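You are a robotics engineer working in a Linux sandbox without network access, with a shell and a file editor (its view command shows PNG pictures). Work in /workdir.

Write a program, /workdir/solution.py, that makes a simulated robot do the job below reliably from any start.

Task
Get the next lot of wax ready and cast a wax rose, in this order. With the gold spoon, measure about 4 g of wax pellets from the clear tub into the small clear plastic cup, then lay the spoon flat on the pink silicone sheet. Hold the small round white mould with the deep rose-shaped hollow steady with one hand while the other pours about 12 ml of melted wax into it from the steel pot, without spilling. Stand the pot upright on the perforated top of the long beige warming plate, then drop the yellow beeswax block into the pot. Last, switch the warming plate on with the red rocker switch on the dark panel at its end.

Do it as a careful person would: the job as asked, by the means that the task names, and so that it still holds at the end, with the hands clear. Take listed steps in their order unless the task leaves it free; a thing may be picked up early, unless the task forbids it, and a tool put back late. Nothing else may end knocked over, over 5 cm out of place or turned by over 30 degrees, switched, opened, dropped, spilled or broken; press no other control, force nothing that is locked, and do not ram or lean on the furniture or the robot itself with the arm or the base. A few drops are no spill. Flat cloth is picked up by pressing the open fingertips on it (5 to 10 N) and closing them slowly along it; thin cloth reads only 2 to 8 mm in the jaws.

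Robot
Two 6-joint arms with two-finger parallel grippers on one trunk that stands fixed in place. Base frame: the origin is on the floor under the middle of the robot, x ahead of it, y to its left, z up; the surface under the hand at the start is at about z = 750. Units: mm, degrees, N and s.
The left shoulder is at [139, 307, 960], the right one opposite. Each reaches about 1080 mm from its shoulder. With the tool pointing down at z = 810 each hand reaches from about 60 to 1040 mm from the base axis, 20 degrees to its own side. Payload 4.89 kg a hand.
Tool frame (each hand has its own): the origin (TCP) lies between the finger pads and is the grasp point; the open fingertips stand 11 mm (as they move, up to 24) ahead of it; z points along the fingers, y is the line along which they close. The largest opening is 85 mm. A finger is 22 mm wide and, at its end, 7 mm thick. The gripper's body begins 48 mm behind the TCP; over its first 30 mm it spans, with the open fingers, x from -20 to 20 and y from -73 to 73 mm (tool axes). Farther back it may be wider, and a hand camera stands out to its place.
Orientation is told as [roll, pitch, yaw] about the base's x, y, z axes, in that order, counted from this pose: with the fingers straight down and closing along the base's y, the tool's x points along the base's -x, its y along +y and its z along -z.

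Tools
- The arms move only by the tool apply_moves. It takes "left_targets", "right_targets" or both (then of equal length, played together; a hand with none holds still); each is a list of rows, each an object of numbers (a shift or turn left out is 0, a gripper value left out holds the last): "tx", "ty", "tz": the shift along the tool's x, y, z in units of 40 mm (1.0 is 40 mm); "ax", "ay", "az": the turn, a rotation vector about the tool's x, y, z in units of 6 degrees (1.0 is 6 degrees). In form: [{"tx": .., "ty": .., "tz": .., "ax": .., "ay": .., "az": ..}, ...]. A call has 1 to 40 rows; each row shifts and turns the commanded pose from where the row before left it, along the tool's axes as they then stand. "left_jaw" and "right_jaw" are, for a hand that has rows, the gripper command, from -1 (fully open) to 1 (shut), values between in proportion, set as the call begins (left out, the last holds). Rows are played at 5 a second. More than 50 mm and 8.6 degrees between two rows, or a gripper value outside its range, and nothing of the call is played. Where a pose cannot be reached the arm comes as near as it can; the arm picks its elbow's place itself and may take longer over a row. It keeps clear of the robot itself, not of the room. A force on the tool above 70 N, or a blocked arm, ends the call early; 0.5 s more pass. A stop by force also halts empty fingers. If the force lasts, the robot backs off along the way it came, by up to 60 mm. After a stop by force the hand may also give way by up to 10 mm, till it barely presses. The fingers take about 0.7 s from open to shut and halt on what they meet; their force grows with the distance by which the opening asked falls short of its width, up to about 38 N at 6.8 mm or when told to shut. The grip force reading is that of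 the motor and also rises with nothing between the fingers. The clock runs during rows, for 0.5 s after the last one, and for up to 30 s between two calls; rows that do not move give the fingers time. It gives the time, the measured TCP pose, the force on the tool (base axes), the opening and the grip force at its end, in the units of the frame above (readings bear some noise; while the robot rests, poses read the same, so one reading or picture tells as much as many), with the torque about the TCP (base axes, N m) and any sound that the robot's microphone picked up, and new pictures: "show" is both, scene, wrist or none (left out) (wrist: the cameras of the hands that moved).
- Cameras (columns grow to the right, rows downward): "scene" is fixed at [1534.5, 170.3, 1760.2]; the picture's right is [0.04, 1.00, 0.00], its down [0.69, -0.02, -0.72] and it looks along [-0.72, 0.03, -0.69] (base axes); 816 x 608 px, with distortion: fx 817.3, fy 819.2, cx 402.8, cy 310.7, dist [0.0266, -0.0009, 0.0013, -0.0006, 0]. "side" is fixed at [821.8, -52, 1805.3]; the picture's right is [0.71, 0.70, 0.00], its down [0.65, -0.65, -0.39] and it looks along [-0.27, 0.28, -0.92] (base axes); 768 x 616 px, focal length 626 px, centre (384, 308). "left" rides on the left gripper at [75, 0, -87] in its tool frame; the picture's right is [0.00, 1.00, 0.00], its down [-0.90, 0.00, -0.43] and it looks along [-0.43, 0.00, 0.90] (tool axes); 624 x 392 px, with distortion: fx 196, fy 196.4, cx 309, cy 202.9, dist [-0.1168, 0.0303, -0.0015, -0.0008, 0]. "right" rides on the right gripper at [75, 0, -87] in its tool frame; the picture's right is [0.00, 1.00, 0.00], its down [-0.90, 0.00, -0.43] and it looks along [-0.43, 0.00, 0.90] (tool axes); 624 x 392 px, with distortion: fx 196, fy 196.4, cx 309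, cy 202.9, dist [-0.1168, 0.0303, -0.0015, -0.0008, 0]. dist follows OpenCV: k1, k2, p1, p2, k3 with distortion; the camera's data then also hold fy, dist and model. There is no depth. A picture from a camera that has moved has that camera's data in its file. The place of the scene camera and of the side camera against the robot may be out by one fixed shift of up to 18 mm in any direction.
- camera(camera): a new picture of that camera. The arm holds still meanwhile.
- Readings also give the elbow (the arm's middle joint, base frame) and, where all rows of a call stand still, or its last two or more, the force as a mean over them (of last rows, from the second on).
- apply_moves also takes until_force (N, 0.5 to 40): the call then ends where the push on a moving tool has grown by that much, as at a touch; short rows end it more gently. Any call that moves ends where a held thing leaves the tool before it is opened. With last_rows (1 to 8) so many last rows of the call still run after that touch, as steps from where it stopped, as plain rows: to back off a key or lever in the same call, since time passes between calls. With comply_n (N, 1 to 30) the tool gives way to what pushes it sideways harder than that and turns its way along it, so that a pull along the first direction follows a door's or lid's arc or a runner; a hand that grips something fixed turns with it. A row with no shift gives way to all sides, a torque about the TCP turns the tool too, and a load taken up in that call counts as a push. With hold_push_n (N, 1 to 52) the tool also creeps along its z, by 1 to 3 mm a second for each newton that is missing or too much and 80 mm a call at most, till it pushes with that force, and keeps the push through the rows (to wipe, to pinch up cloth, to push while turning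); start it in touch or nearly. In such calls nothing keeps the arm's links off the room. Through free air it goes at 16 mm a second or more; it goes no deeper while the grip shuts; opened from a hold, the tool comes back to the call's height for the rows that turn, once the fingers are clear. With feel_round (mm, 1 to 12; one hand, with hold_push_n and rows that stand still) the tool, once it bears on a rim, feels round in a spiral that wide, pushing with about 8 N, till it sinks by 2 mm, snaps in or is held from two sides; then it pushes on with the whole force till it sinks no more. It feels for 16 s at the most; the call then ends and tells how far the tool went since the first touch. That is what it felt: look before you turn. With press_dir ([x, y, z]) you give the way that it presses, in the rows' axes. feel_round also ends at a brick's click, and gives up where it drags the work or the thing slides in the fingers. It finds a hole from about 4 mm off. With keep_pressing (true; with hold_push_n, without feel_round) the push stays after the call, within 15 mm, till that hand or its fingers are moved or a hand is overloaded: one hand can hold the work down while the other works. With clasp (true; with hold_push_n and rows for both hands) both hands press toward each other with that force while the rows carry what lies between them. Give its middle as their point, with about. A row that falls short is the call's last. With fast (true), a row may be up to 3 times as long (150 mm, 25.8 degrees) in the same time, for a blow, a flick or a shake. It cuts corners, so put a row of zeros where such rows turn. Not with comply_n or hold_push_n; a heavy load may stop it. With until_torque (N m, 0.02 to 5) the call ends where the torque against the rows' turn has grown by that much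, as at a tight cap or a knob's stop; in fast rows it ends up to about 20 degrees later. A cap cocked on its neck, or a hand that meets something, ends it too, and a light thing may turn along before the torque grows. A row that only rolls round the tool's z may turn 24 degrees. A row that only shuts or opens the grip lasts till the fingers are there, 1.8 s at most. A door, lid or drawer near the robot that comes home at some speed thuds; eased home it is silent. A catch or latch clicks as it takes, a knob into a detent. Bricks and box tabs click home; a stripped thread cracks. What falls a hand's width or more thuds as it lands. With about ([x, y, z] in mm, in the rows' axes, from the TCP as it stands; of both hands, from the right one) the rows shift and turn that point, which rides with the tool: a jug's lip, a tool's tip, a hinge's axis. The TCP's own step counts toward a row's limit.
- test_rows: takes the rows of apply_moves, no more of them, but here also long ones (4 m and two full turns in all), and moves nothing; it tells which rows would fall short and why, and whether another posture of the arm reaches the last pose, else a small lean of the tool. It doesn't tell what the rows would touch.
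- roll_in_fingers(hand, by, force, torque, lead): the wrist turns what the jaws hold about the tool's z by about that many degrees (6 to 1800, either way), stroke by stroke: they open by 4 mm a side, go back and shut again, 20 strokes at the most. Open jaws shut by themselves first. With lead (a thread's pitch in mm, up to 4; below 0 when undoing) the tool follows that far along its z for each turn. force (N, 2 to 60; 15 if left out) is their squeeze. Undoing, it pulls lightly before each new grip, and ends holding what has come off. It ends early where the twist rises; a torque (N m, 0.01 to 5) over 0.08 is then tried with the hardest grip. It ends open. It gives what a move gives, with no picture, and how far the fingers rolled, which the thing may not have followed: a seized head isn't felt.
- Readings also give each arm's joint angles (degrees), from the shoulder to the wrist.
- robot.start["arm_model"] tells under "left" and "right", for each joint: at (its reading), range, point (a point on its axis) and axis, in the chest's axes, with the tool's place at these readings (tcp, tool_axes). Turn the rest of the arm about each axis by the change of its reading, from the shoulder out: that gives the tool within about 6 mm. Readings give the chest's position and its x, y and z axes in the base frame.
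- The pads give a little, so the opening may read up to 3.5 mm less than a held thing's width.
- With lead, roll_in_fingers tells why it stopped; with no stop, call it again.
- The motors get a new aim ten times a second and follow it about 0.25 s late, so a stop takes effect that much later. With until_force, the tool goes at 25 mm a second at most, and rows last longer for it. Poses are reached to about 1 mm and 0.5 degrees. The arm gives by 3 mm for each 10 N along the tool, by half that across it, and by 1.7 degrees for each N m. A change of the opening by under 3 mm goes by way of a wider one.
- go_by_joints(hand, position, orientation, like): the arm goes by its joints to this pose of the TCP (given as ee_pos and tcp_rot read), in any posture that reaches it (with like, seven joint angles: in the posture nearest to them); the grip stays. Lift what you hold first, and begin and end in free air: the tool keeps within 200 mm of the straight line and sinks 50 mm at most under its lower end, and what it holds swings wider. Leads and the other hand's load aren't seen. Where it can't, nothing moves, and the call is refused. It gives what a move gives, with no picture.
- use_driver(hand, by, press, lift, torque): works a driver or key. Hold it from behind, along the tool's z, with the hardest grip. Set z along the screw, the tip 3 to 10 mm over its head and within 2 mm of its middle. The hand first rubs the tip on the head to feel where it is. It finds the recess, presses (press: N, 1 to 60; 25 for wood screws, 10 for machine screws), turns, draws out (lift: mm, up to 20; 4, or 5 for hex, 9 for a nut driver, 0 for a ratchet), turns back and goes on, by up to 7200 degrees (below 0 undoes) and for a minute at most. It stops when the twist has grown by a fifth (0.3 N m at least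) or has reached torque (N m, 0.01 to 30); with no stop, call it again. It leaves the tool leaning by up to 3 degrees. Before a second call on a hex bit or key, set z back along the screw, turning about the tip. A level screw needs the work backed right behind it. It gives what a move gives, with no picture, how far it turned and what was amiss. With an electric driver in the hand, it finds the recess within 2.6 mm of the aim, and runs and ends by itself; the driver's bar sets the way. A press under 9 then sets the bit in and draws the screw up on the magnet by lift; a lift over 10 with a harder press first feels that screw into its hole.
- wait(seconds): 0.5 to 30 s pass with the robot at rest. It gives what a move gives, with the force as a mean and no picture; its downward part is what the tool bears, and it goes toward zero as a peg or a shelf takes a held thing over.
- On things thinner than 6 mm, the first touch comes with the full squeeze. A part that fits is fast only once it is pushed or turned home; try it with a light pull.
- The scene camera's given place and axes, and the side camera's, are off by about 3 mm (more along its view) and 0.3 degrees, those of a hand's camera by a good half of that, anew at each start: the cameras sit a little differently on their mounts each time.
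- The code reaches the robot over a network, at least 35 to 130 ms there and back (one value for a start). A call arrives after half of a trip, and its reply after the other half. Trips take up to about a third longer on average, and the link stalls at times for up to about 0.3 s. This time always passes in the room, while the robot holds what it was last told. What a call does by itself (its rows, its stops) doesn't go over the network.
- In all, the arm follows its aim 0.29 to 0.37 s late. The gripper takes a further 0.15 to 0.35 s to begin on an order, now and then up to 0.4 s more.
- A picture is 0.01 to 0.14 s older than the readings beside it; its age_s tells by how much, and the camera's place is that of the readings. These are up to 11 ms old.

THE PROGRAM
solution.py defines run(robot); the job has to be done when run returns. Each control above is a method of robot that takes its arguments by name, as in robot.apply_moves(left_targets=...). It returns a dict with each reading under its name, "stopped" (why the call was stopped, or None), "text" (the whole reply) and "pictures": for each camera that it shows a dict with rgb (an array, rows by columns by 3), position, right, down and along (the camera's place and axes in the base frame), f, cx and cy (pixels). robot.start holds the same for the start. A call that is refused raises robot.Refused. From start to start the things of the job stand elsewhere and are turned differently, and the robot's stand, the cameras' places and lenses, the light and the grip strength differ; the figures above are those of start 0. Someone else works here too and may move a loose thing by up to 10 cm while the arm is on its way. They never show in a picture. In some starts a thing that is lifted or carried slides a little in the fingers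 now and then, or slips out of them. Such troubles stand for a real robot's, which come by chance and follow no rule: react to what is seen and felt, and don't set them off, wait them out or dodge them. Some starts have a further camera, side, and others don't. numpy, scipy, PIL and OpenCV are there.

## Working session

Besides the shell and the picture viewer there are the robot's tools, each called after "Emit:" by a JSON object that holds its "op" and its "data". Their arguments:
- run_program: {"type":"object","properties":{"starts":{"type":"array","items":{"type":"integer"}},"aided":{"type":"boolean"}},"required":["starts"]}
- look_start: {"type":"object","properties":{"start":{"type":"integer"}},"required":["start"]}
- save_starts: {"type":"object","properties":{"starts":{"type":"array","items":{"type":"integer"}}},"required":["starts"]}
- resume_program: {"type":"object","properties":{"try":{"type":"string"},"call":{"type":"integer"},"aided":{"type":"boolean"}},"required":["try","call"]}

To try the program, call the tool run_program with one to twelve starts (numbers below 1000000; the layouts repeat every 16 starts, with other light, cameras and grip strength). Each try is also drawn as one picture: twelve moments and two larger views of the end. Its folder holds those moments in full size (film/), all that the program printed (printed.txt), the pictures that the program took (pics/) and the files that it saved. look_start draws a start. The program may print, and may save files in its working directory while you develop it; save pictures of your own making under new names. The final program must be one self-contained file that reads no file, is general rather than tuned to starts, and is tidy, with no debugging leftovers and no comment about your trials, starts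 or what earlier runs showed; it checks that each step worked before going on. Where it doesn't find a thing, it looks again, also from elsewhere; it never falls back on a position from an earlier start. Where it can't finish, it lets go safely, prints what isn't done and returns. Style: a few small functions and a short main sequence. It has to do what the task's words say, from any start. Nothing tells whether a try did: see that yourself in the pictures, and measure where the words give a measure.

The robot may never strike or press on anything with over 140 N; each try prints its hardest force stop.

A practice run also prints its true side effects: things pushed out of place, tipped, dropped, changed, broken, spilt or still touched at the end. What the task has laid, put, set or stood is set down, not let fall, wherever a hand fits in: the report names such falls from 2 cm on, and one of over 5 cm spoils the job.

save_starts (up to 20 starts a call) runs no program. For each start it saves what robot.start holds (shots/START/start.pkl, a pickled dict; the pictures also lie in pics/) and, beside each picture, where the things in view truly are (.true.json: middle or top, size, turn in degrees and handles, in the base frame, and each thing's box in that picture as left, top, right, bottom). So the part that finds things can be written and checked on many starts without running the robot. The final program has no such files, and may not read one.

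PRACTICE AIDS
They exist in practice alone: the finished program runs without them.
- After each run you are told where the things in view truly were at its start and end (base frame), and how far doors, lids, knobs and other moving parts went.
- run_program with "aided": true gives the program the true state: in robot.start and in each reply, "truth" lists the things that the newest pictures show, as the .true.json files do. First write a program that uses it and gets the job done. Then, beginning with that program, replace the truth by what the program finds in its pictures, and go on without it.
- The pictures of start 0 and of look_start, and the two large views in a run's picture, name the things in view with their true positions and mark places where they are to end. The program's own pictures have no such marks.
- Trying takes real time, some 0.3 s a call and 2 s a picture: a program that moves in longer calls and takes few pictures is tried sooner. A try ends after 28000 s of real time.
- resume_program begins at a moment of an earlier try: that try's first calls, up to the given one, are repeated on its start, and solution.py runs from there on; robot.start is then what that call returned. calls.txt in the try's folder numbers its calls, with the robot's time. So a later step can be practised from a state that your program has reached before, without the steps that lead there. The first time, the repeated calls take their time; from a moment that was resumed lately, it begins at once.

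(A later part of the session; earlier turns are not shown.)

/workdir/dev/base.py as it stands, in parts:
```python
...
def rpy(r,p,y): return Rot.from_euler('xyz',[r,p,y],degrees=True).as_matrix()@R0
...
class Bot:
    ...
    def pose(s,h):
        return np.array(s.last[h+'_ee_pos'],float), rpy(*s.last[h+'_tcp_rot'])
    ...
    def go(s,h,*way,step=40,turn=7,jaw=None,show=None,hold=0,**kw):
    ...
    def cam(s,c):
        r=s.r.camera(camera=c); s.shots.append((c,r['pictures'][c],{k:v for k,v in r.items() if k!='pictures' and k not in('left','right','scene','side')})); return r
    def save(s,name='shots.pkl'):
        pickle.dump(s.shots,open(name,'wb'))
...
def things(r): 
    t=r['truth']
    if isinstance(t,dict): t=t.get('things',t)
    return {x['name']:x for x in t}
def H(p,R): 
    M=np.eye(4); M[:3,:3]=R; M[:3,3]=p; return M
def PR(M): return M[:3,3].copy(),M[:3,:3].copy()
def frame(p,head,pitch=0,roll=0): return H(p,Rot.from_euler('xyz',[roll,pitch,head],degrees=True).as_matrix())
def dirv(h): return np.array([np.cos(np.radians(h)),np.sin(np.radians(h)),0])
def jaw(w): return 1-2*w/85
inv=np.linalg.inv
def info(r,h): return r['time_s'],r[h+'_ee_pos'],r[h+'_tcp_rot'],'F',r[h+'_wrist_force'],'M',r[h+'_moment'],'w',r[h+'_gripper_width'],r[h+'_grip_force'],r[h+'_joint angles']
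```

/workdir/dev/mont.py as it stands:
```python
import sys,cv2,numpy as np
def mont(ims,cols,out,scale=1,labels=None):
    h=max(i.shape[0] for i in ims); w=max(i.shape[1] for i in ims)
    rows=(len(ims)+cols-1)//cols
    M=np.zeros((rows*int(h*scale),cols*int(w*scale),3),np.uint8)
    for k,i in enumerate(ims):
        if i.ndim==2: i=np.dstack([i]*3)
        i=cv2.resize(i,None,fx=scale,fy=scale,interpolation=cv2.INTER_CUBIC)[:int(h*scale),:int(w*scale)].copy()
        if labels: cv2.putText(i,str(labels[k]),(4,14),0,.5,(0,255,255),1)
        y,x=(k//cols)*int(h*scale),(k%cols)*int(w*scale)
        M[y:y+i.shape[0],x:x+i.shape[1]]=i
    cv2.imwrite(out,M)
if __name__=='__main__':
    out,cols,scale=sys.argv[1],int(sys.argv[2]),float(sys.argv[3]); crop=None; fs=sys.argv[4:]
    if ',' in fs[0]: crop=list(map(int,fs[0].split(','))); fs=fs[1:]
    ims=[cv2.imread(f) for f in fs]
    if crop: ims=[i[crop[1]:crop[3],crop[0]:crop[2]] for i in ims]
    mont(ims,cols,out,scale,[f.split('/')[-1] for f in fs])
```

```bash
cd /workdir/runs/005_start4; python3 ../../dev/mont.py /tmp/a.png 2 1.2 pics/001_right.png pics/008_right.png pics/010_right.png pics/023_right.png; cat calls.txt | head -12; ls film
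```

```text
1 3.8 s apply_moves
2 5.7 s apply_moves
3 10.2 s wait
4 14.8 s wait
5 19.3 s wait
6 22.0 s apply_moves
7 24.4 s apply_moves
8 28.9 s wait
9 33.4 s wait
10 38.0 s wait
11 38.7 s apply_moves
12 43.0 s apply_moves
00_0s.png
01_6s.png
02_22s.png
03_29s.png
04_38s.png
05_57s.png
06_59s.png
07_70s.png
08_77s.png
09_85s.png
10_101s.png
11_102s.png
```

View /tmp/a.png

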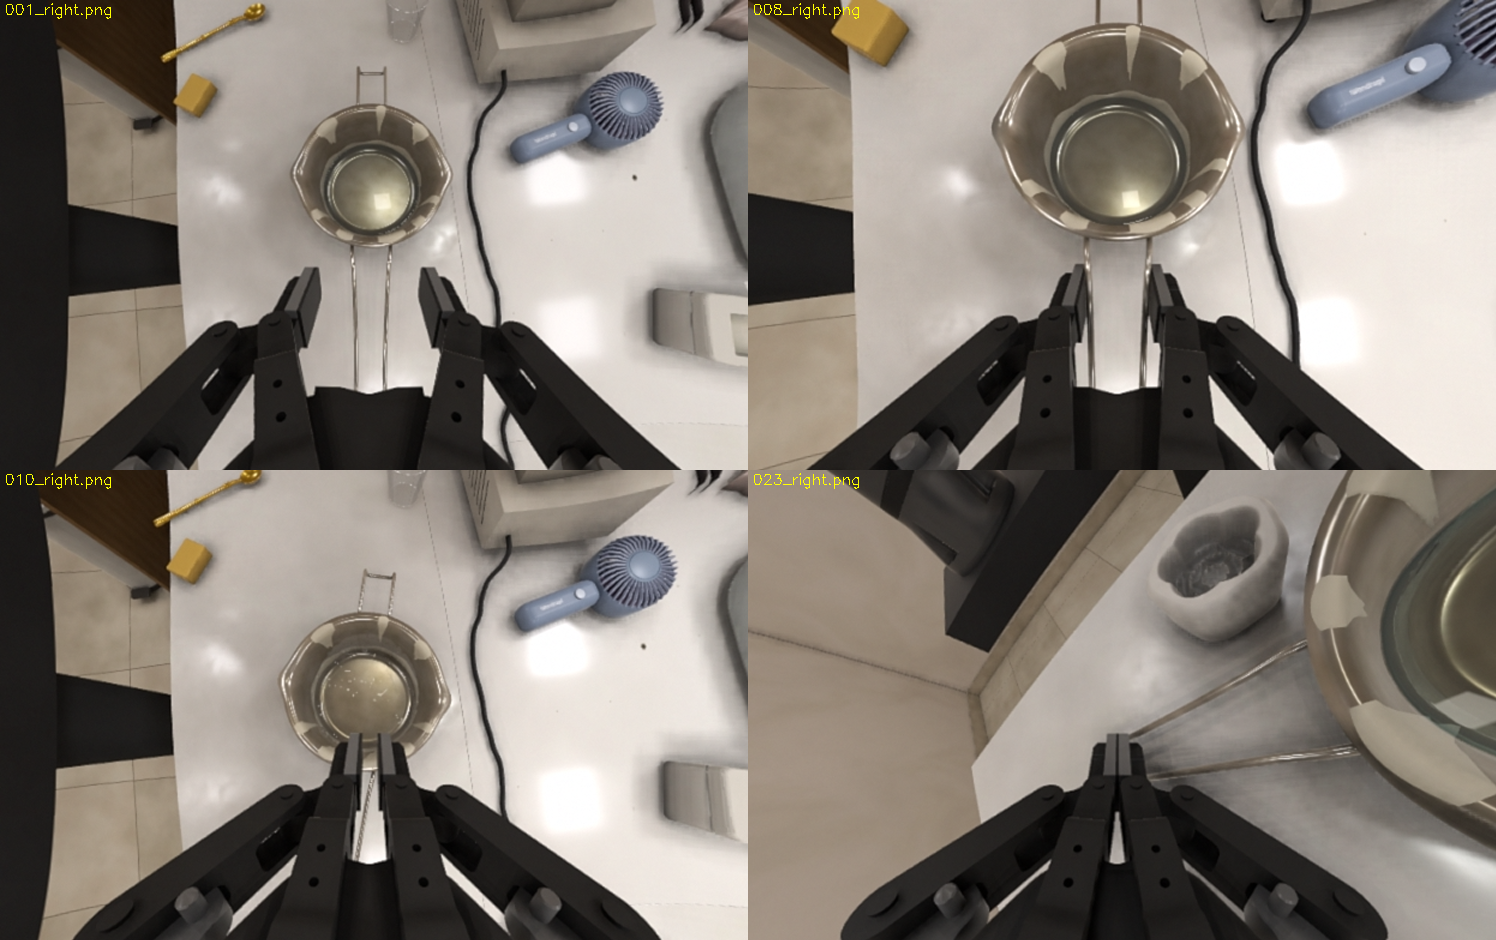

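```bash
cd /workdir; cat > /tmp/e3.py <<'EOF'
def run(robot):
    t0=time.time()
    b=Bot(robot); T=things(robot.start); h='right'; g='left'
    up=lambda M,z: H([0,0,z],np.eye(3))@M
    def potframe(s):
        c=np.array(s['centre'])-38*dirv(s['yaw']); c[2]=750; return frame(c,s['yaw'])
    def weigh(tag,n=20):
        t=time.time()
        A=np.array([(lambda r:r[h+'_wrist_force']+r[h+'_moment'])(robot.wait(seconds=.5)) for i in range(n)])
        print(tag,A.mean(0).round(3),A.std(0).round(3),'lag1',np.corrcoef(A[1:,2],A[:-1,2])[0,1].round(2),time.time()-t)
    r=robot.test_rows(right_targets=[{'tx':0.0}]); print({k:v for k,v in r.items() if k!='truth'})
    r=robot.test_rows(right_targets=[{'tx':-30.0},{'tx':30.},{'az':40.}]); print({k:v for k,v in r.items() if k!='truth'})
    for k in range(3):
        P=potframe(T['steel melting pot'])
        R=rpy(0,30,0); G=H(np.array([94,0,63])-4*R[:,2],R)
        r=b.go(h,PR(up(P@G,80)),jaw=jaw(55),show='wrist'); print(info(r,h)); T.update(things(r)); P=potframe(T['steel melting pot'])
        r=b.go(h,PR(up(P@G,80)),PR(P@G),step=20,hold=1); print(info(r,h))
        r=b.go(h,hold=7,jaw=1); print(info(r,h),things(r).get('steel melting pot'))
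        G=inv(P)@H(*b.pose(h))
        for z in (10,20,30,45,70):
            r=b.go(h,PR(up(P@G,z)),step=5); print(z,info(r,h),things(r).get('steel melting pot'))
            if r['stopped']: break
        b.cam(h); T.update(things(r))
        if r[h+'_gripper_width']>25: break
    else: return
    weigh('full')
    m=np.array(T['white rose mould']['centre'],float)
    az=45; yaw=az-90
    R=rpy(0,62,az+30); 
    r=b.go(h,PR(frame([m[0]+40,m[1]-130,860],yaw)@G),step=15,turn=3); print(info(r,h))
    if r['stopped']: return
    r=b.go(g,(m+[20,100,200],R),(m+[0,0,50]-70*R[:,2],R),show='wrist'); print(info(r,g)); T.update(things(r)); m=np.array(T['white rose mould']['centre'],float)
    if r['stopped']: return
    r=b.go(g,(m+[0,0,6]-60*R[:,2],R),(m+[0,0,3]-5*R[:,2],R),step=15); print(info(r,g))
    r=b.go(g,hold=7,jaw=jaw(60),show='wrist'); print(info(r,g),things(r).get('white rose mould'))
    def W(th,back=0,dz=0):
        t=np.radians(th); z=799+.6*max(0,61*np.cos(t)-25*np.sin(t))+dz
        return PR(frame([*(m-(6+back)*dirv(az))[:2],z],yaw,0,-th)@H([0,-72,-61],np.eye(3))@G)
    r=b.go(h,W(0,60,50),W(30,40,20),W(45,0,0),step=12,turn=3,show='both'); print(info(r,h),things(r).get('steel melting pot'))
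    for th in [50,54,57,60,62,64,66,68]:
        if r['stopped']: break
        r=b.go(h,W(th),turn=1,hold=5,show='wrist'); b.cam(g); print(th,info(r,h),things(r).get('steel melting pot'),r['text'].split('\n')[-1][:100])
    r=b.go(h,W(50),W(30,40,20),step=12,turn=3,show='both'); b.cam(g)
    r=b.go(h,W(0,60,50),step=12,turn=3,show='wrist'); b.cam(g)
    weigh('after')
    print(time.time()-t0)
    b.save()
EOF
cat dev/base.py /tmp/e3.py > solution.py
```

```text
(no output)
```

Emit:
{"op": "run_program", "data": {"starts": [4], "aided": true}}

```text
start 4: the program ran to its end; ended at 106 s after 76 calls; force stops 0; side effects: spilled 61 ml or g; rose mould is still touched; melting pot is still touched; something was spilt; picture: runs/006_start4/film.png
truly, at the start (base frame, mm): gold wax spoon middle [386.0, 240.0, 752.0], turned -160.0 degrees; tub of wax pellets middle [502.0, 519.0, 785.0], turned -132.0 degrees; small weighing cup middle [633.0, 211.0, 773.0], turned 123.0 degrees; pink silicone mould sheet middle [849.0, 475.0, 754.0], turned -89.0 degrees; steel melting pot middle [561.0, -44.0, 788.0], turned -97.0 degrees; white rose mould middle [429.0, -312.0, 768.0], turned -104.0 degrees; warming plate top top [776.0, 248.0, 859.0], turned -90.0 degrees; yellow beeswax block middle [363.0, 147.0, 758.0], turned 56.0 degrees; red warming plate switch middle [837.0, 412.0, 781.0], turned to -10.0 degrees (shut -10.0, open 10.0); warming plate cord middle [699.0, -240.0, 757.0]; warming plate middle [788.0, 263.0, 804.0], turned -88.0 degrees; fan button middle [804.0, 41.0, 779.0], slid to -0.0 (shut 0.0, open 2.0); white wax petal middle [741.0, 621.0, 771.0], turned -73.0 degrees
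truly, at the end (base frame, mm): gold wax spoon middle [386.0, 240.0, 752.0], turned -160.0 degrees; tub of wax pellets middle [502.0, 519.0, 785.0], turned -132.0 degrees; small weighing cup middle [633.0, 211.0, 773.0], turned 123.0 degrees; pink silicone mould sheet middle [849.0, 475.0, 754.0], turned -89.0 degrees; steel melting pot middle [367.0, -446.0, 848.0], turned -45.0 degrees; white rose mould middle [429.0, -312.0, 768.0], turned -104.0 degrees; warming plate top top [776.0, 248.0, 859.0], turned -90.0 degrees; yellow beeswax block middle [363.0, 147.0, 758.0], turned 56.0 degrees; red warming plate switch middle [837.0, 412.0, 781.0], turned to -10.0 degrees (shut -10.0, open 10.0); warming plate cord middle [699.0, -240.0, 757.0]; top drawer unit drawer middle [608.0, -380.0, 554.0], slid to 0.0 (shut 0.0, open 535.0); kitchen timer middle [800.0, -390.0, 767.0], turned -90.0 degrees; dial middle [800.0, -390.0, 798.0], turned to 0.0 degrees (shut 0.0, open 355.0); warming plate plug middle [774.0, -558.0, 807.0], turned -90.0 degrees; middle drawer unit drawer middle [605.0, -380.0, 383.0], slid to 0.0 (shut 0.0, open 535.0)
truly, parts that move: red warming plate switch turns from -10 (shut) to 10 (open) degrees: -10 at the start, -10 to -10 on the way, -10 at the end; fan button slides from 0 (shut) to 2 (open) mm: -0 at the start, -0 to -0 on the way, -0 at the end; fan rotor turns from 0 (shut) to 360 (open) degrees: 0 at the start, 0 to 0 on the way, 0 at the end; dial turns from 0 (shut) to 355 (open) degrees: 0 at the start, 0 to 0 on the way, 0 at the end; top drawer unit drawer slides from 0 (shut) to 535 (open) mm: 0 at the start, 0 to 0 on the way, 0 at the end; middle drawer unit drawer slides from 0 (shut) to 535 (open) mm: 0 at the start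, 0 to 0 on the way, 0 at the end
6.7, 106.1, 63.0]) {'name': 'steel melting pot', 'centre': [411.0, -402.0, 845.0], 'size': [307.0, 148.0, 76.0], 'yaw': -25.0, 'tilt': 60, 'foot_top_z': [730.0, 961.0], 'handles': [[507.0, -417.0, 883.0]]} chest axes: [[1.0, 0.0, 0.0], [0.0, 1.0, 0.0], [0.0, 0.0, 1.0]]
60 (70.0, [470.9, -405.2, 869.8], [-63.3, 14.4, -71.3], 'F', [0.0, 0.0, -2.6], 'M', [-0.01, -0.19, -0.01], 'w', 33.1, 36.0, [-7.0, 36.8, 0.0, 90.3, 64.0, 106.7, 65.7]) {'name': 'steel melting pot', 'centre': [412.0, -401.0, 847.0], 'size': [307.0, 148.0, 76.0], 'yaw': -24.0, 'tilt': 63, 'foot_top_z': [734.0, 960.0], 'handles': [[510.0, -415.0, 882.0]]} chest axes: [[1.0, 0.0, 0.0], [0.0, 1.0, 0.0], [0.0, 0.0, 1.0]]
62 (72.2, [473.0, -403.0, 869.8], [-65.2, 13.6, -71.7], 'F', [-0.1, 0.2, -0.7], 'M', [-0.01, -0.18, -0.03], 'w', 33.1, 35.7, [-6.5, 38.1, 0.0, 88.9, 62.2, 106.9, 67.3]) {'name': 'steel melting pot', 'centre': [414.0, -400.0, 849.0], 'size': [307.0, 148.0, 76.0], 'yaw': -24.0, 'tilt': 64, 'foot_top_z': [737.0, 960.0], 'handles': [[512.0, -412.0, 881.0]]} chest axes: [[1.0, 0.0, 0.0], [0.0, 1.0, 0.0], [0.0, 0.0, 1.0]]
64 (74.4, [474.1, -402.8, 869.0], [-67.1, 12.6, -72.2], 'F', [0.2, 0.4, -2.0], 'M', [-0.05, -0.16, 0.0], 'w', 33.1, 35.6, [-6.2, 39.3, 0.0, 87.7, 60.5, 107.3, 69.1]) {'name': 'steel melting pot', 'centre': [414.0, -400.0, 849.0], 'size': [307.0, 148.0, 76.0], 'yaw': -23.0, 'tilt': 66, 'foot_top_z': [740.0, 958.0], 'handles': [[514.0, -411.0, 880.0]]} chest axes: [[1.0, 0.0, 0.0], [0.0, 1.0, 0.0], [0.0, 0.0, 1.0]]
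66 (76.6, [475.6, -400.3, 868.2], [-69.1, 11.8, -73.1], 'F', [-0.8, -0.1, -1.3], 'M', [-0.01, -0.14, 0.0], 'w', 33.1, 35.6, [-5.9, 40.7, 0.0, 86.4, 58.5, 107.2, 70.8]) {'name': 'steel melting pot', 'centre': [415.0, -397.0, 850.0], 'size': [307.0, 148.0, 76.0], 'yaw': -23.0, 'tilt': 68, 'foot_top_z': [743.0, 957.0], 'handles': [[515.0, -409.0, 878.0]]} chest axes: [[1.0, 0.0, 0.0], [0.0, 1.0, 0.0], [0.0, 0.0, 1.0]]
68 (78.8, [477.2, -398.3, 868.5], [-70.5, 11.1, -72.8], 'F', [0.4, -0.2, -1.7], 'M', [-0.03, -0.13, 0.0], 'w', 33.1, 35.9, [-5.4, 41.7, 0.0, 85.3, 57.1, 107.6, 71.9]) {'name': 'steel melting pot', 'centre': [417.0, -396.0, 851.0], 'size': [307.0, 148.0, 76.0], 'yaw': -23.0, 'tilt': 70, 'foot_top_z': [746.0, 957.0], 'handles': [[517.0, -407.0, 878.0]]} chest axes: [[1.0, 0.0, 0.0], [0.0, 1.0, 0.0], [0.0, 0.0, 1.0]]
after [-0.195 -0.155 -1.61  -0.08  -0.071  0.011] [0.504 0.459 0.504 0.023 0.025 0.026] lag1 -0.18 54.547115325927734
426.15884923934937
```

```bash
cd /workdir/runs/006_start4; cat printed.txt | sed "s/'name': 'steel melting pot', //; s/'size': [^]]*], //" | cut -c1-700; ls pics/*.png | xargs -n1 basename | tr '\n' ' '
```

```text
{'stopped': None, 'text': 'every row is in reach', 'every row is in reach': '', 'pictures': {}}
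{'stopped': None, 'text': 'right hand would fall short: row 1, 2, 3 (row 1: joint 3 at its end (1 is at the shoulder); short by 934.0 mm and 0.0 degrees; another posture of the arm reaches the last pose)', 'right hand would fall short': 'row 1, 2, 3 (row 1: joint 3 at its end (1 is at the shoulder); short by 934.0 mm and 0.0 degrees; another posture of the arm reaches the last pose)', 'pictures': {}}
(3.8, [553.6, -102.7, 896.4], [0.0, 30.0, -97.0], 'F', [0.1, -0.7, -0.1], 'M', [0.02, 0.0, 0.0], 'w', 55.0, 0.0, [7.4, 16.7, 0.0, 117.9, 142.7, 61.1, 106.5])
(5.8, [554.2, -100.8, 817.6], [0.0, 29.9, -96.9], 'F', [0.3, -0.3, -0.1], 'M', [-0.03, -0.03, -0.02], 'w', 55.0, 0.1, [7.6, 26.3, 0.0, 120.5, 155.1, 61.1, 106.6])
(8.5, [554.1, -100.9, 817.6], [0.1, 29.9, -96.9], 'F', [-0.8, -0.7, 0.0], 'M', [-0.01, 0.03, -0.01], 'w', 33.5, 36.0, [7.6, 26.3, 0.0, 120.6, 155.1, 61.1, 106.6]) {'centre': [561.0, -44.0, 788.0], 'yaw': -97.0, 'tilt': 0, 'foot_top_z': [750.0, 826.0], 'handles': [[549.0, -143.0, 819.0]]}
10 (9.8, [553.9, -101.5, 827.5], [0.0, 29.7, -96.9], 'F', [0.4, -0.2, -2.0], 'M', [-0.13, 0.02, 0.05], 'w', 33.5, 35.3, [7.6, 24.9, 0.0, 120.3, 153.4, 61.3, 106.6]) {'centre': [561.0, -47.0, 794.0], 'yaw': -97.0, 'tilt': 4, 'foot_top_z': [745.0, 844.0], 'handles': [[549.0, -143.0, 833.0]]}
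20 (11.1, [554.2, -100.4, 837.2], [0.0, 29.7, -96.9], 'F', [0.2, 1.0, -2.4], 'M', [-0.11, 0.01, 0.03], 'w', 33.5, 35.3, [7.7, 23.8, 0.0, 119.9, 151.9, 61.3, 106.8]) {'centre': [561.0, -48.0, 801.0], 'yaw': -97.0, 'tilt': 9, 'foot_top_z': [739.0, 863.0], 'handles': [[549.0, -141.0, 848.0]]}
30 (12.4, [555.3, -100.9, 848.8], [0.3, 30.2, -96.7], 'F', [0.8, -0.4, -1.1], 'M', [-0.1, 0.06, 0.0], 'w', 33.5, 35.7, [7.5, 22.5, 0.0, 119.7, 150.7, 60.9, 106.5]) {'centre': [562.0, -52.0, 809.0], 'yaw': -97.0, 'tilt': 15, 'foot_top_z': [732.0, 886.0], 'handles': [[551.0, -139.0, 865.0]]}
45 (13.8, [555.0, -101.1, 863.2], [0.4, 30.0, -96.8], 'F', [0.7, 0.9, -1.6], 'M', [-0.12, 0.0, -0.03], 'w', 33.5, 35.9, [7.6, 20.6, 0.0, 119.3, 148.5, 61.1, 106.7]) {'centre': [561.0, -57.0, 819.0], 'yaw': -97.0, 'tilt': 23, 'foot_top_z': [723.0, 915.0], 'handles': [[551.0, -135.0, 887.0]]}
70 (15.5, [553.5, -101.0, 887.7], [0.3, 29.9, -96.8], 'F', [0.0, 0.8, -1.9], 'M', [-0.16, 0.01, 0.02], 'w', 33.5, 35.3, [7.6, 17.7, 0.0, 118.3, 144.5, 61.2, 106.7]) {'centre': [559.0, -57.0, 843.0], 'yaw': -97.0, 'tilt': 24, 'foot_top_z': [746.0, 940.0], 'handles': [[549.0, -135.0, 912.0]]}
full [-0.1   -0.115 -2.19  -0.158  0.023 -0.012] [0.564 0.61  0.522 0.018 0.014 0.019] lag1 -0.03 42.92936444282532
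(42.9, [537.6, -509.6, 927.6], [0.0, 29.9, -45.0], 'F', [0.2, 0.0, -2.1], 'M', [-0.12, -0.12, 0.02], 'w', 33.5, 36.2, [-30.4, 18.7, 0.0, 98.0, 87.7, 82.8, 12.7])
(48.0, [445.3, -253.3, 850.6], [0.3, 62.0, 75.2], 'F', [0.8, -0.3, 0.0], 'M', [-0.02, -0.01, 0.01], 'w', 85.2, 0.0, [34.6, 49.6, 0.0, 96.3, 178.1, 33.6, 127.2])
(50.5, [430.4, -307.1, 773.0], [0.3, 62.0, 75.3], 'F', [-0.2, -0.9, 0.2], 'M', [0.03, 0.03, -0.03], 'w', 85.2, 0.1, [39.2, 61.9, 0.0, 86.6, 186.1, 36.3, 133.9])
(53.2, [430.4, -307.0, 772.9], [0.3, 62.0, 75.3], 'F', [1.1, 0.2, 0.0], 'M', [0.01, -0.01, 0.01], 'w', 65.7, 20.6, [39.2, 62.0, 0.0, 86.6, 186.2, 36.3, 133.9]) {'name': 'white rose mould', 'centre': [429.0, -312.0, 768.0], 'yaw': -104.0, 'tilt': 0, 'foot_top_z': [750.0, 786.0]}
(59.7, [459.2, -415.2, 869.0], [-49.2, 20.5, -67.0], 'F', [-0.3, 0.2, -2.6], 'M', [-0.04, -0.17, 0.02], 'w', 33.5, 35.6, [-10.7, 28.3, 0.0, 99.3, 76.5, 103.2, 53.2]) {'centre': [405.0, -406.0, 838.0], 'yaw': -27.0, 'tilt': 50, 'foot_top_z': [717.0, 959.0], 'handles': [[495.0, -427.0, 886.0]]}
50 (62.5, [463.1, -412.0, 869.8], [-54.1, 18.9, -69.0], 'F', [-0.3, 0.9, -0.3], 'M', [0.09, -0.13, -0.05], 'w', 33.1, 35.5, [-9.5, 31.1, 0.0, 96.2, 72.3, 104.3, 57.3]) {'centre': [408.0, -404.0, 841.0], 'yaw': -27.0, 'tilt': 54, 'foot_top_z': [723.0, 960.0], 'handles': [[500.0, -423.0, 885.0]]} chest axes: [[1.0, 0.0, 0.0], [0.0, 1.0, 0.0], [0.0, 0.0, 1.0]]
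54 (65.0, [466.1, -409.9, 870.2], [-57.8, 17.0, -70.1], 'F', [0.5, -0.1, -1.9], 'M', [-0.02, -0.16, 0.01], 'w', 33.1, 35.9, [-8.5, 33.3, 0.0, 93.9, 69.0, 105.4, 60.8]) {'centre': [409.0, -404.0, 844.0], 'yaw': -26.0, 'tilt': 57, 'foot_top_z': [727.0, 961.0], 'handles': [[504.0, -420.0, 885.0]]} chest axes: [[1.0, 0.0, 0.0], [0.0, 1.0, 0.0], [0.0, 0.0, 1.0]]
57 (67.4, [468.5, -407.5, 870.1], [-60.5, 15.8, -70.6], 'F', [0.9, -0.4, -2.2], 'M', [-0.04, -0.2, 0.01], 'w', 33.1, 35.4, [-7.7, 35.0, 0.0, 92.2, 66.7, 106.1, 63.0]) {'centre': [411.0, -402.0, 845.0], 'yaw': -25.0, 'tilt': 60, 'foot_top_z': [730.0, 961.0], 'handles': [[507.0, -417.0, 883.0]]} chest axes: [[1.0, 0.0, 0.0], [0.0, 1.0, 0.0], [0.0, 0.0, 1.0]]
60 (70.0, [470.9, -405.2, 869.8], [-63.3, 14.4, -71.3], 'F', [0.0, 0.0, -2.6], 'M', [-0.01, -0.19, -0.01], 'w', 33.1, 36.0, [-7.0, 36.8, 0.0, 90.3, 64.0, 106.7, 65.7]) {'centre': [412.0, -401.0, 847.0], 'yaw': -24.0, 'tilt': 63, 'foot_top_z': [734.0, 960.0], 'handles': [[510.0, -415.0, 882.0]]} chest axes: [[1.0, 0.0, 0.0], [0.0, 1.0, 0.0], [0.0, 0.0, 1.0]]
62 (72.2, [473.0, -403.0, 869.8], [-65.2, 13.6, -71.7], 'F', [-0.1, 0.2, -0.7], 'M', [-0.01, -0.18, -0.03], 'w', 33.1, 35.7, [-6.5, 38.1, 0.0, 88.9, 62.2, 106.9, 67.3]) {'centre': [414.0, -400.0, 849.0], 'yaw': -24.0, 'tilt': 64, 'foot_top_z': [737.0, 960.0], 'handles': [[512.0, -412.0, 881.0]]} chest axes: [[1.0, 0.0, 0.0], [0.0, 1.0, 0.0], [0.0, 0.0, 1.0]]
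64 (74.4, [474.1, -402.8, 869.0], [-67.1, 12.6, -72.2], 'F', [0.2, 0.4, -2.0], 'M', [-0.05, -0.16, 0.0], 'w', 33.1, 35.6, [-6.2, 39.3, 0.0, 87.7, 60.5, 107.3, 69.1]) {'centre': [414.0, -400.0, 849.0], 'yaw': -23.0, 'tilt': 66, 'foot_top_z': [740.0, 958.0], 'handles': [[514.0, -411.0, 880.0]]} chest axes: [[1.0, 0.0, 0.0], [0.0, 1.0, 0.0], [0.0, 0.0, 1.0]]
66 (76.6, [475.6, -400.3, 868.2], [-69.1, 11.8, -73.1], 'F', [-0.8, -0.1, -1.3], 'M', [-0.01, -0.14, 0.0], 'w', 33.1, 35.6, [-5.9, 40.7, 0.0, 86.4, 58.5, 107.2, 70.8]) {'centre': [415.0, -397.0, 850.0], 'yaw': -23.0, 'tilt': 68, 'foot_top_z': [743.0, 957.0], 'handles': [[515.0, -409.0, 878.0]]} chest axes: [[1.0, 0.0, 0.0], [0.0, 1.0, 0.0], [0.0, 0.0, 1.0]]
68 (78.8, [477.2, -398.3, 868.5], [-70.5, 11.1, -72.8], 'F', [0.4, -0.2, -1.7], 'M', [-0.03, -0.13, 0.0], 'w', 33.1, 35.9, [-5.4, 41.7, 0.0, 85.3, 57.1, 107.6, 71.9]) {'centre': [417.0, -396.0, 851.0], 'yaw': -23.0, 'tilt': 70, 'foot_top_z': [746.0, 957.0], 'handles': [[517.0, -407.0, 878.0]]} chest axes: [[1.0, 0.0, 0.0], [0.0, 1.0, 0.0], [0.0, 0.0, 1.0]]
after [-0.195 -0.155 -1.61  -0.08  -0.071  0.011] [0.504 0.459 0.504 0.023 0.025 0.026] lag1 -0.18 54.547115325927734
426.15884923934937
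000_left.png 000_right.png 000_scene.png 000_side.png 003_right.png 013_right.png 040_left.png 043_left.png 045_right.png 045_scene.png 046_right.png 047_left.png 048_right.png 050_left.png 051_right.png 052_left.png 053_right.png 054_left.png 056_right.png 057_left.png 058_right.png 059_left.png 060_right.png 062_left.png 063_right.png 064_left.png 065_right.png 065_scene.png 066_left.png 067_right.png 068_left.png 
```

```bash
cd /workdir; ls; ls dev; cat dev/base.py; cat /tmp/e3.py
```

```text
dev
pics
runs
shots
solution.py
start0
base.py
cam.py
kin.py
mont.py
truth.py
import numpy as np, cv2, pickle, time
from scipy.spatial.transform import Rotation as Rot
R0=np.diag([-1.,1,-1])
def rpy(r,p,y): return Rot.from_euler('xyz',[r,p,y],degrees=True).as_matrix()@R0
def rv(v): return Rot.from_rotvec(np.radians(np.asarray(v,float))).as_matrix()
def unit(v): v=np.asarray(v,float); return v/np.linalg.norm(v)
class Bot:
    def __init__(s,robot):
        s.r=robot; s.last=robot.start; s.shots=[]; s.cmd={h:s.pose(h) for h in('left','right')}
    def pose(s,h):
        return np.array(s.last[h+'_ee_pos'],float), rpy(*s.last[h+'_tcp_rot'])
    def rows(s,h,way,step=40,turn=7,start=None):
        p,R=start or s.cmd[h]; out=[]
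        for q,Q in way:
            q=np.asarray(q,float)
            w=Rot.from_matrix(R.T@Q).as_rotvec(degrees=True)
            n=max(1,int(np.ceil(max(np.linalg.norm(q-p)/step,np.linalg.norm(w)/turn))))
            d=(q-p)/n
            for i in range(n):
                t=R.T@d/40; a=w/n/6
                out.append(dict(tx=t[0],ty=t[1],tz=t[2],ax=a[0],ay=a[1],az=a[2]))
                R=R@rv(w/n)
            p,R=q,Q
        return [{k:float(v) for k,v in r.items()} for r in out]
    def go(s,h,*way,step=40,turn=7,jaw=None,show=None,hold=0,**kw):
        rows=s.rows(h,way,step,turn)+[{'tx':0.0}]*hold
        while rows:
            a={h+'_targets':rows[:40]}; rows=rows[40:]
            if jaw is not None: a[h+'_jaw']=jaw
            if show and not rows: a['show']=show
            s.last=s.r.apply_moves(**a,**kw)
            if s.last['stopped']: print('STOP',s.last['stopped']); break
        p,R=s.pose(h); q,Q=way[-1] if way else s.cmd[h]
        if s.last['stopped'] or np.linalg.norm(p-q)>8: s.cmd[h]=(p,R)
        elif way: s.cmd[h]=(q+.3*(p-q),Q@rv(.3*Rot.from_matrix(Q.T@R).as_rotvec(degrees=True)))
        if show: 
            for c,p in s.last['pictures'].items(): s.shots.append((c,p,{k:v for k,v in s.last.items() if k!='pictures' and k not in('left','right','scene','side')}))
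        if way:
            p,R=s.pose(h); e=np.linalg.norm(p-way[-1][0]); ea=Rot.from_matrix(R.T@way[-1][1]).magnitude()*57.3
            if e>2 or ea>1: print('off',h,np.round(p-way[-1][0],1),round(ea,1))
        return s.last
    def cam(s,c):
        r=s.r.camera(camera=c); s.shots.append((c,r['pictures'][c],{k:v for k,v in r.items() if k!='pictures' and k not in('left','right','scene','side')})); return r
    def save(s,name='shots.pkl'):
        pickle.dump(s.shots,open(name,'wb'))
def campose(eye,target,yaw):
    """tool pose that puts the hand camera at eye, looking at target; yaw = heading of picture's down"""
    al=unit(np.asarray(target,float)-eye)
    d=np.array([np.cos(np.radians(yaw)),np.sin(np.radians(yaw)),0]); 
    right=unit(np.cross(d,al)); down=np.cross(al,right)
    C=np.array([[0,1,0],[-.902,0,-.432],[-.432,0,.902]]).T
    R=np.array([right,down,al]).T@C.T
    R=Rot.from_matrix(R).as_matrix()
    return np.asarray(eye,float)-R@np.array([75,0,-87.]),R
def things(r): 
    t=r['truth']
    if isinstance(t,dict): t=t.get('things',t)
    return {x['name']:x for x in t}
def H(p,R): 
    M=np.eye(4); M[:3,:3]=R; M[:3,3]=p; return M
def PR(M): return M[:3,3].copy(),M[:3,:3].copy()
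def frame(p,head,pitch=0,roll=0): return H(p,Rot.from_euler('xyz',[roll,pitch,head],degrees=True).as_matrix())
def dirv(h): return np.array([np.cos(np.radians(h)),np.sin(np.radians(h)),0])
def jaw(w): return 1-2*w/85
inv=np.linalg.inv
def info(r,h): return r['time_s'],r[h+'_ee_pos'],r[h+'_tcp_rot'],'F',r[h+'_wrist_force'],'M',r[h+'_moment'],'w',r[h+'_gripper_width'],r[h+'_grip_force'],r[h+'_joint angles']
def run(robot):
    t0=time.time()
    b=Bot(robot); T=things(robot.start); h='right'; g='left'
    up=lambda M,z: H([0,0,z],np.eye(3))@M
    def potframe(s):
        c=np.array(s['centre'])-38*dirv(s['yaw']); c[2]=750; return frame(c,s['yaw'])
    def weigh(tag,n=20):
        t=time.time()
        A=np.array([(lambda r:r[h+'_wrist_force']+r[h+'_moment'])(robot.wait(seconds=.5)) for i in range(n)])
        print(tag,A.mean(0).round(3),A.std(0).round(3),'lag1',np.corrcoef(A[1:,2],A[:-1,2])[0,1].round(2),time.time()-t)
    r=robot.test_rows(right_targets=[{'tx':0.0}]); print({k:v for k,v in r.items() if k!='truth'})
    r=robot.test_rows(right_targets=[{'tx':-30.0},{'tx':30.},{'az':40.}]); print({k:v for k,v in r.items() if k!='truth'})
    for k in range(3):
        P=potframe(T['steel melting pot'])
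        R=rpy(0,30,0); G=H(np.array([94,0,63])-4*R[:,2],R)
        r=b.go(h,PR(up(P@G,80)),jaw=jaw(55),show='wrist'); print(info(r,h)); T.update(things(r)); P=potframe(T['steel melting pot'])
        r=b.go(h,PR(up(P@G,80)),PR(P@G),step=20,hold=1); print(info(r,h))
        r=b.go(h,hold=7,jaw=1); print(info(r,h),things(r).get('steel melting pot'))
        G=inv(P)@H(*b.pose(h))
        for z in (10,20,30,45,70):
            r=b.go(h,PR(up(P@G,z)),step=5); print(z,info(r,h),things(r).get('steel melting pot'))
            if r['stopped']: break
        b.cam(h); T.update(things(r))
        if r[h+'_gripper_width']>25: break
    else: return
    weigh('full')
    m=np.array(T['white rose mould']['centre'],float)
    az=45; yaw=az-90
    R=rpy(0,62,az+30); 
    r=b.go(h,PR(frame([m[0]+40,m[1]-130,860],yaw)@G),step=15,turn=3); print(info(r,h))
    if r['stopped']: return
    r=b.go(g,(m+[20,100,200],R),(m+[0,0,50]-70*R[:,2],R),show='wrist'); print(info(r,g)); T.update(things(r)); m=np.array(T['white rose mould']['centre'],float)
    if r['stopped']: return
    r=b.go(g,(m+[0,0,6]-60*R[:,2],R),(m+[0,0,3]-5*R[:,2],R),step=15); print(info(r,g))
    r=b.go(g,hold=7,jaw=jaw(60),show='wrist'); print(info(r,g),things(r).get('white rose mould'))
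    def W(th,back=0,dz=0):
        t=np.radians(th); z=799+.6*max(0,61*np.cos(t)-25*np.sin(t))+dz
        return PR(frame([*(m-(6+back)*dirv(az))[:2],z],yaw,0,-th)@H([0,-72,-61],np.eye(3))@G)
    r=b.go(h,W(0,60,50),W(30,40,20),W(45,0,0),step=12,turn=3,show='both'); print(info(r,h),things(r).get('steel melting pot'))
    for th in [50,54,57,60,62,64,66,68]:
        if r['stopped']: break
        r=b.go(h,W(th),turn=1,hold=5,show='wrist'); b.cam(g); print(th,info(r,h),things(r).get('steel melting pot'),r['text'].split('\n')[-1][:100])
    r=b.go(h,W(50),W(30,40,20),step=12,turn=3,show='both'); b.cam(g)
    r=b.go(h,W(0,60,50),step=12,turn=3,show='wrist'); b.cam(g)
    weigh('after')
    print(time.time()-t0)
    b.save()
```

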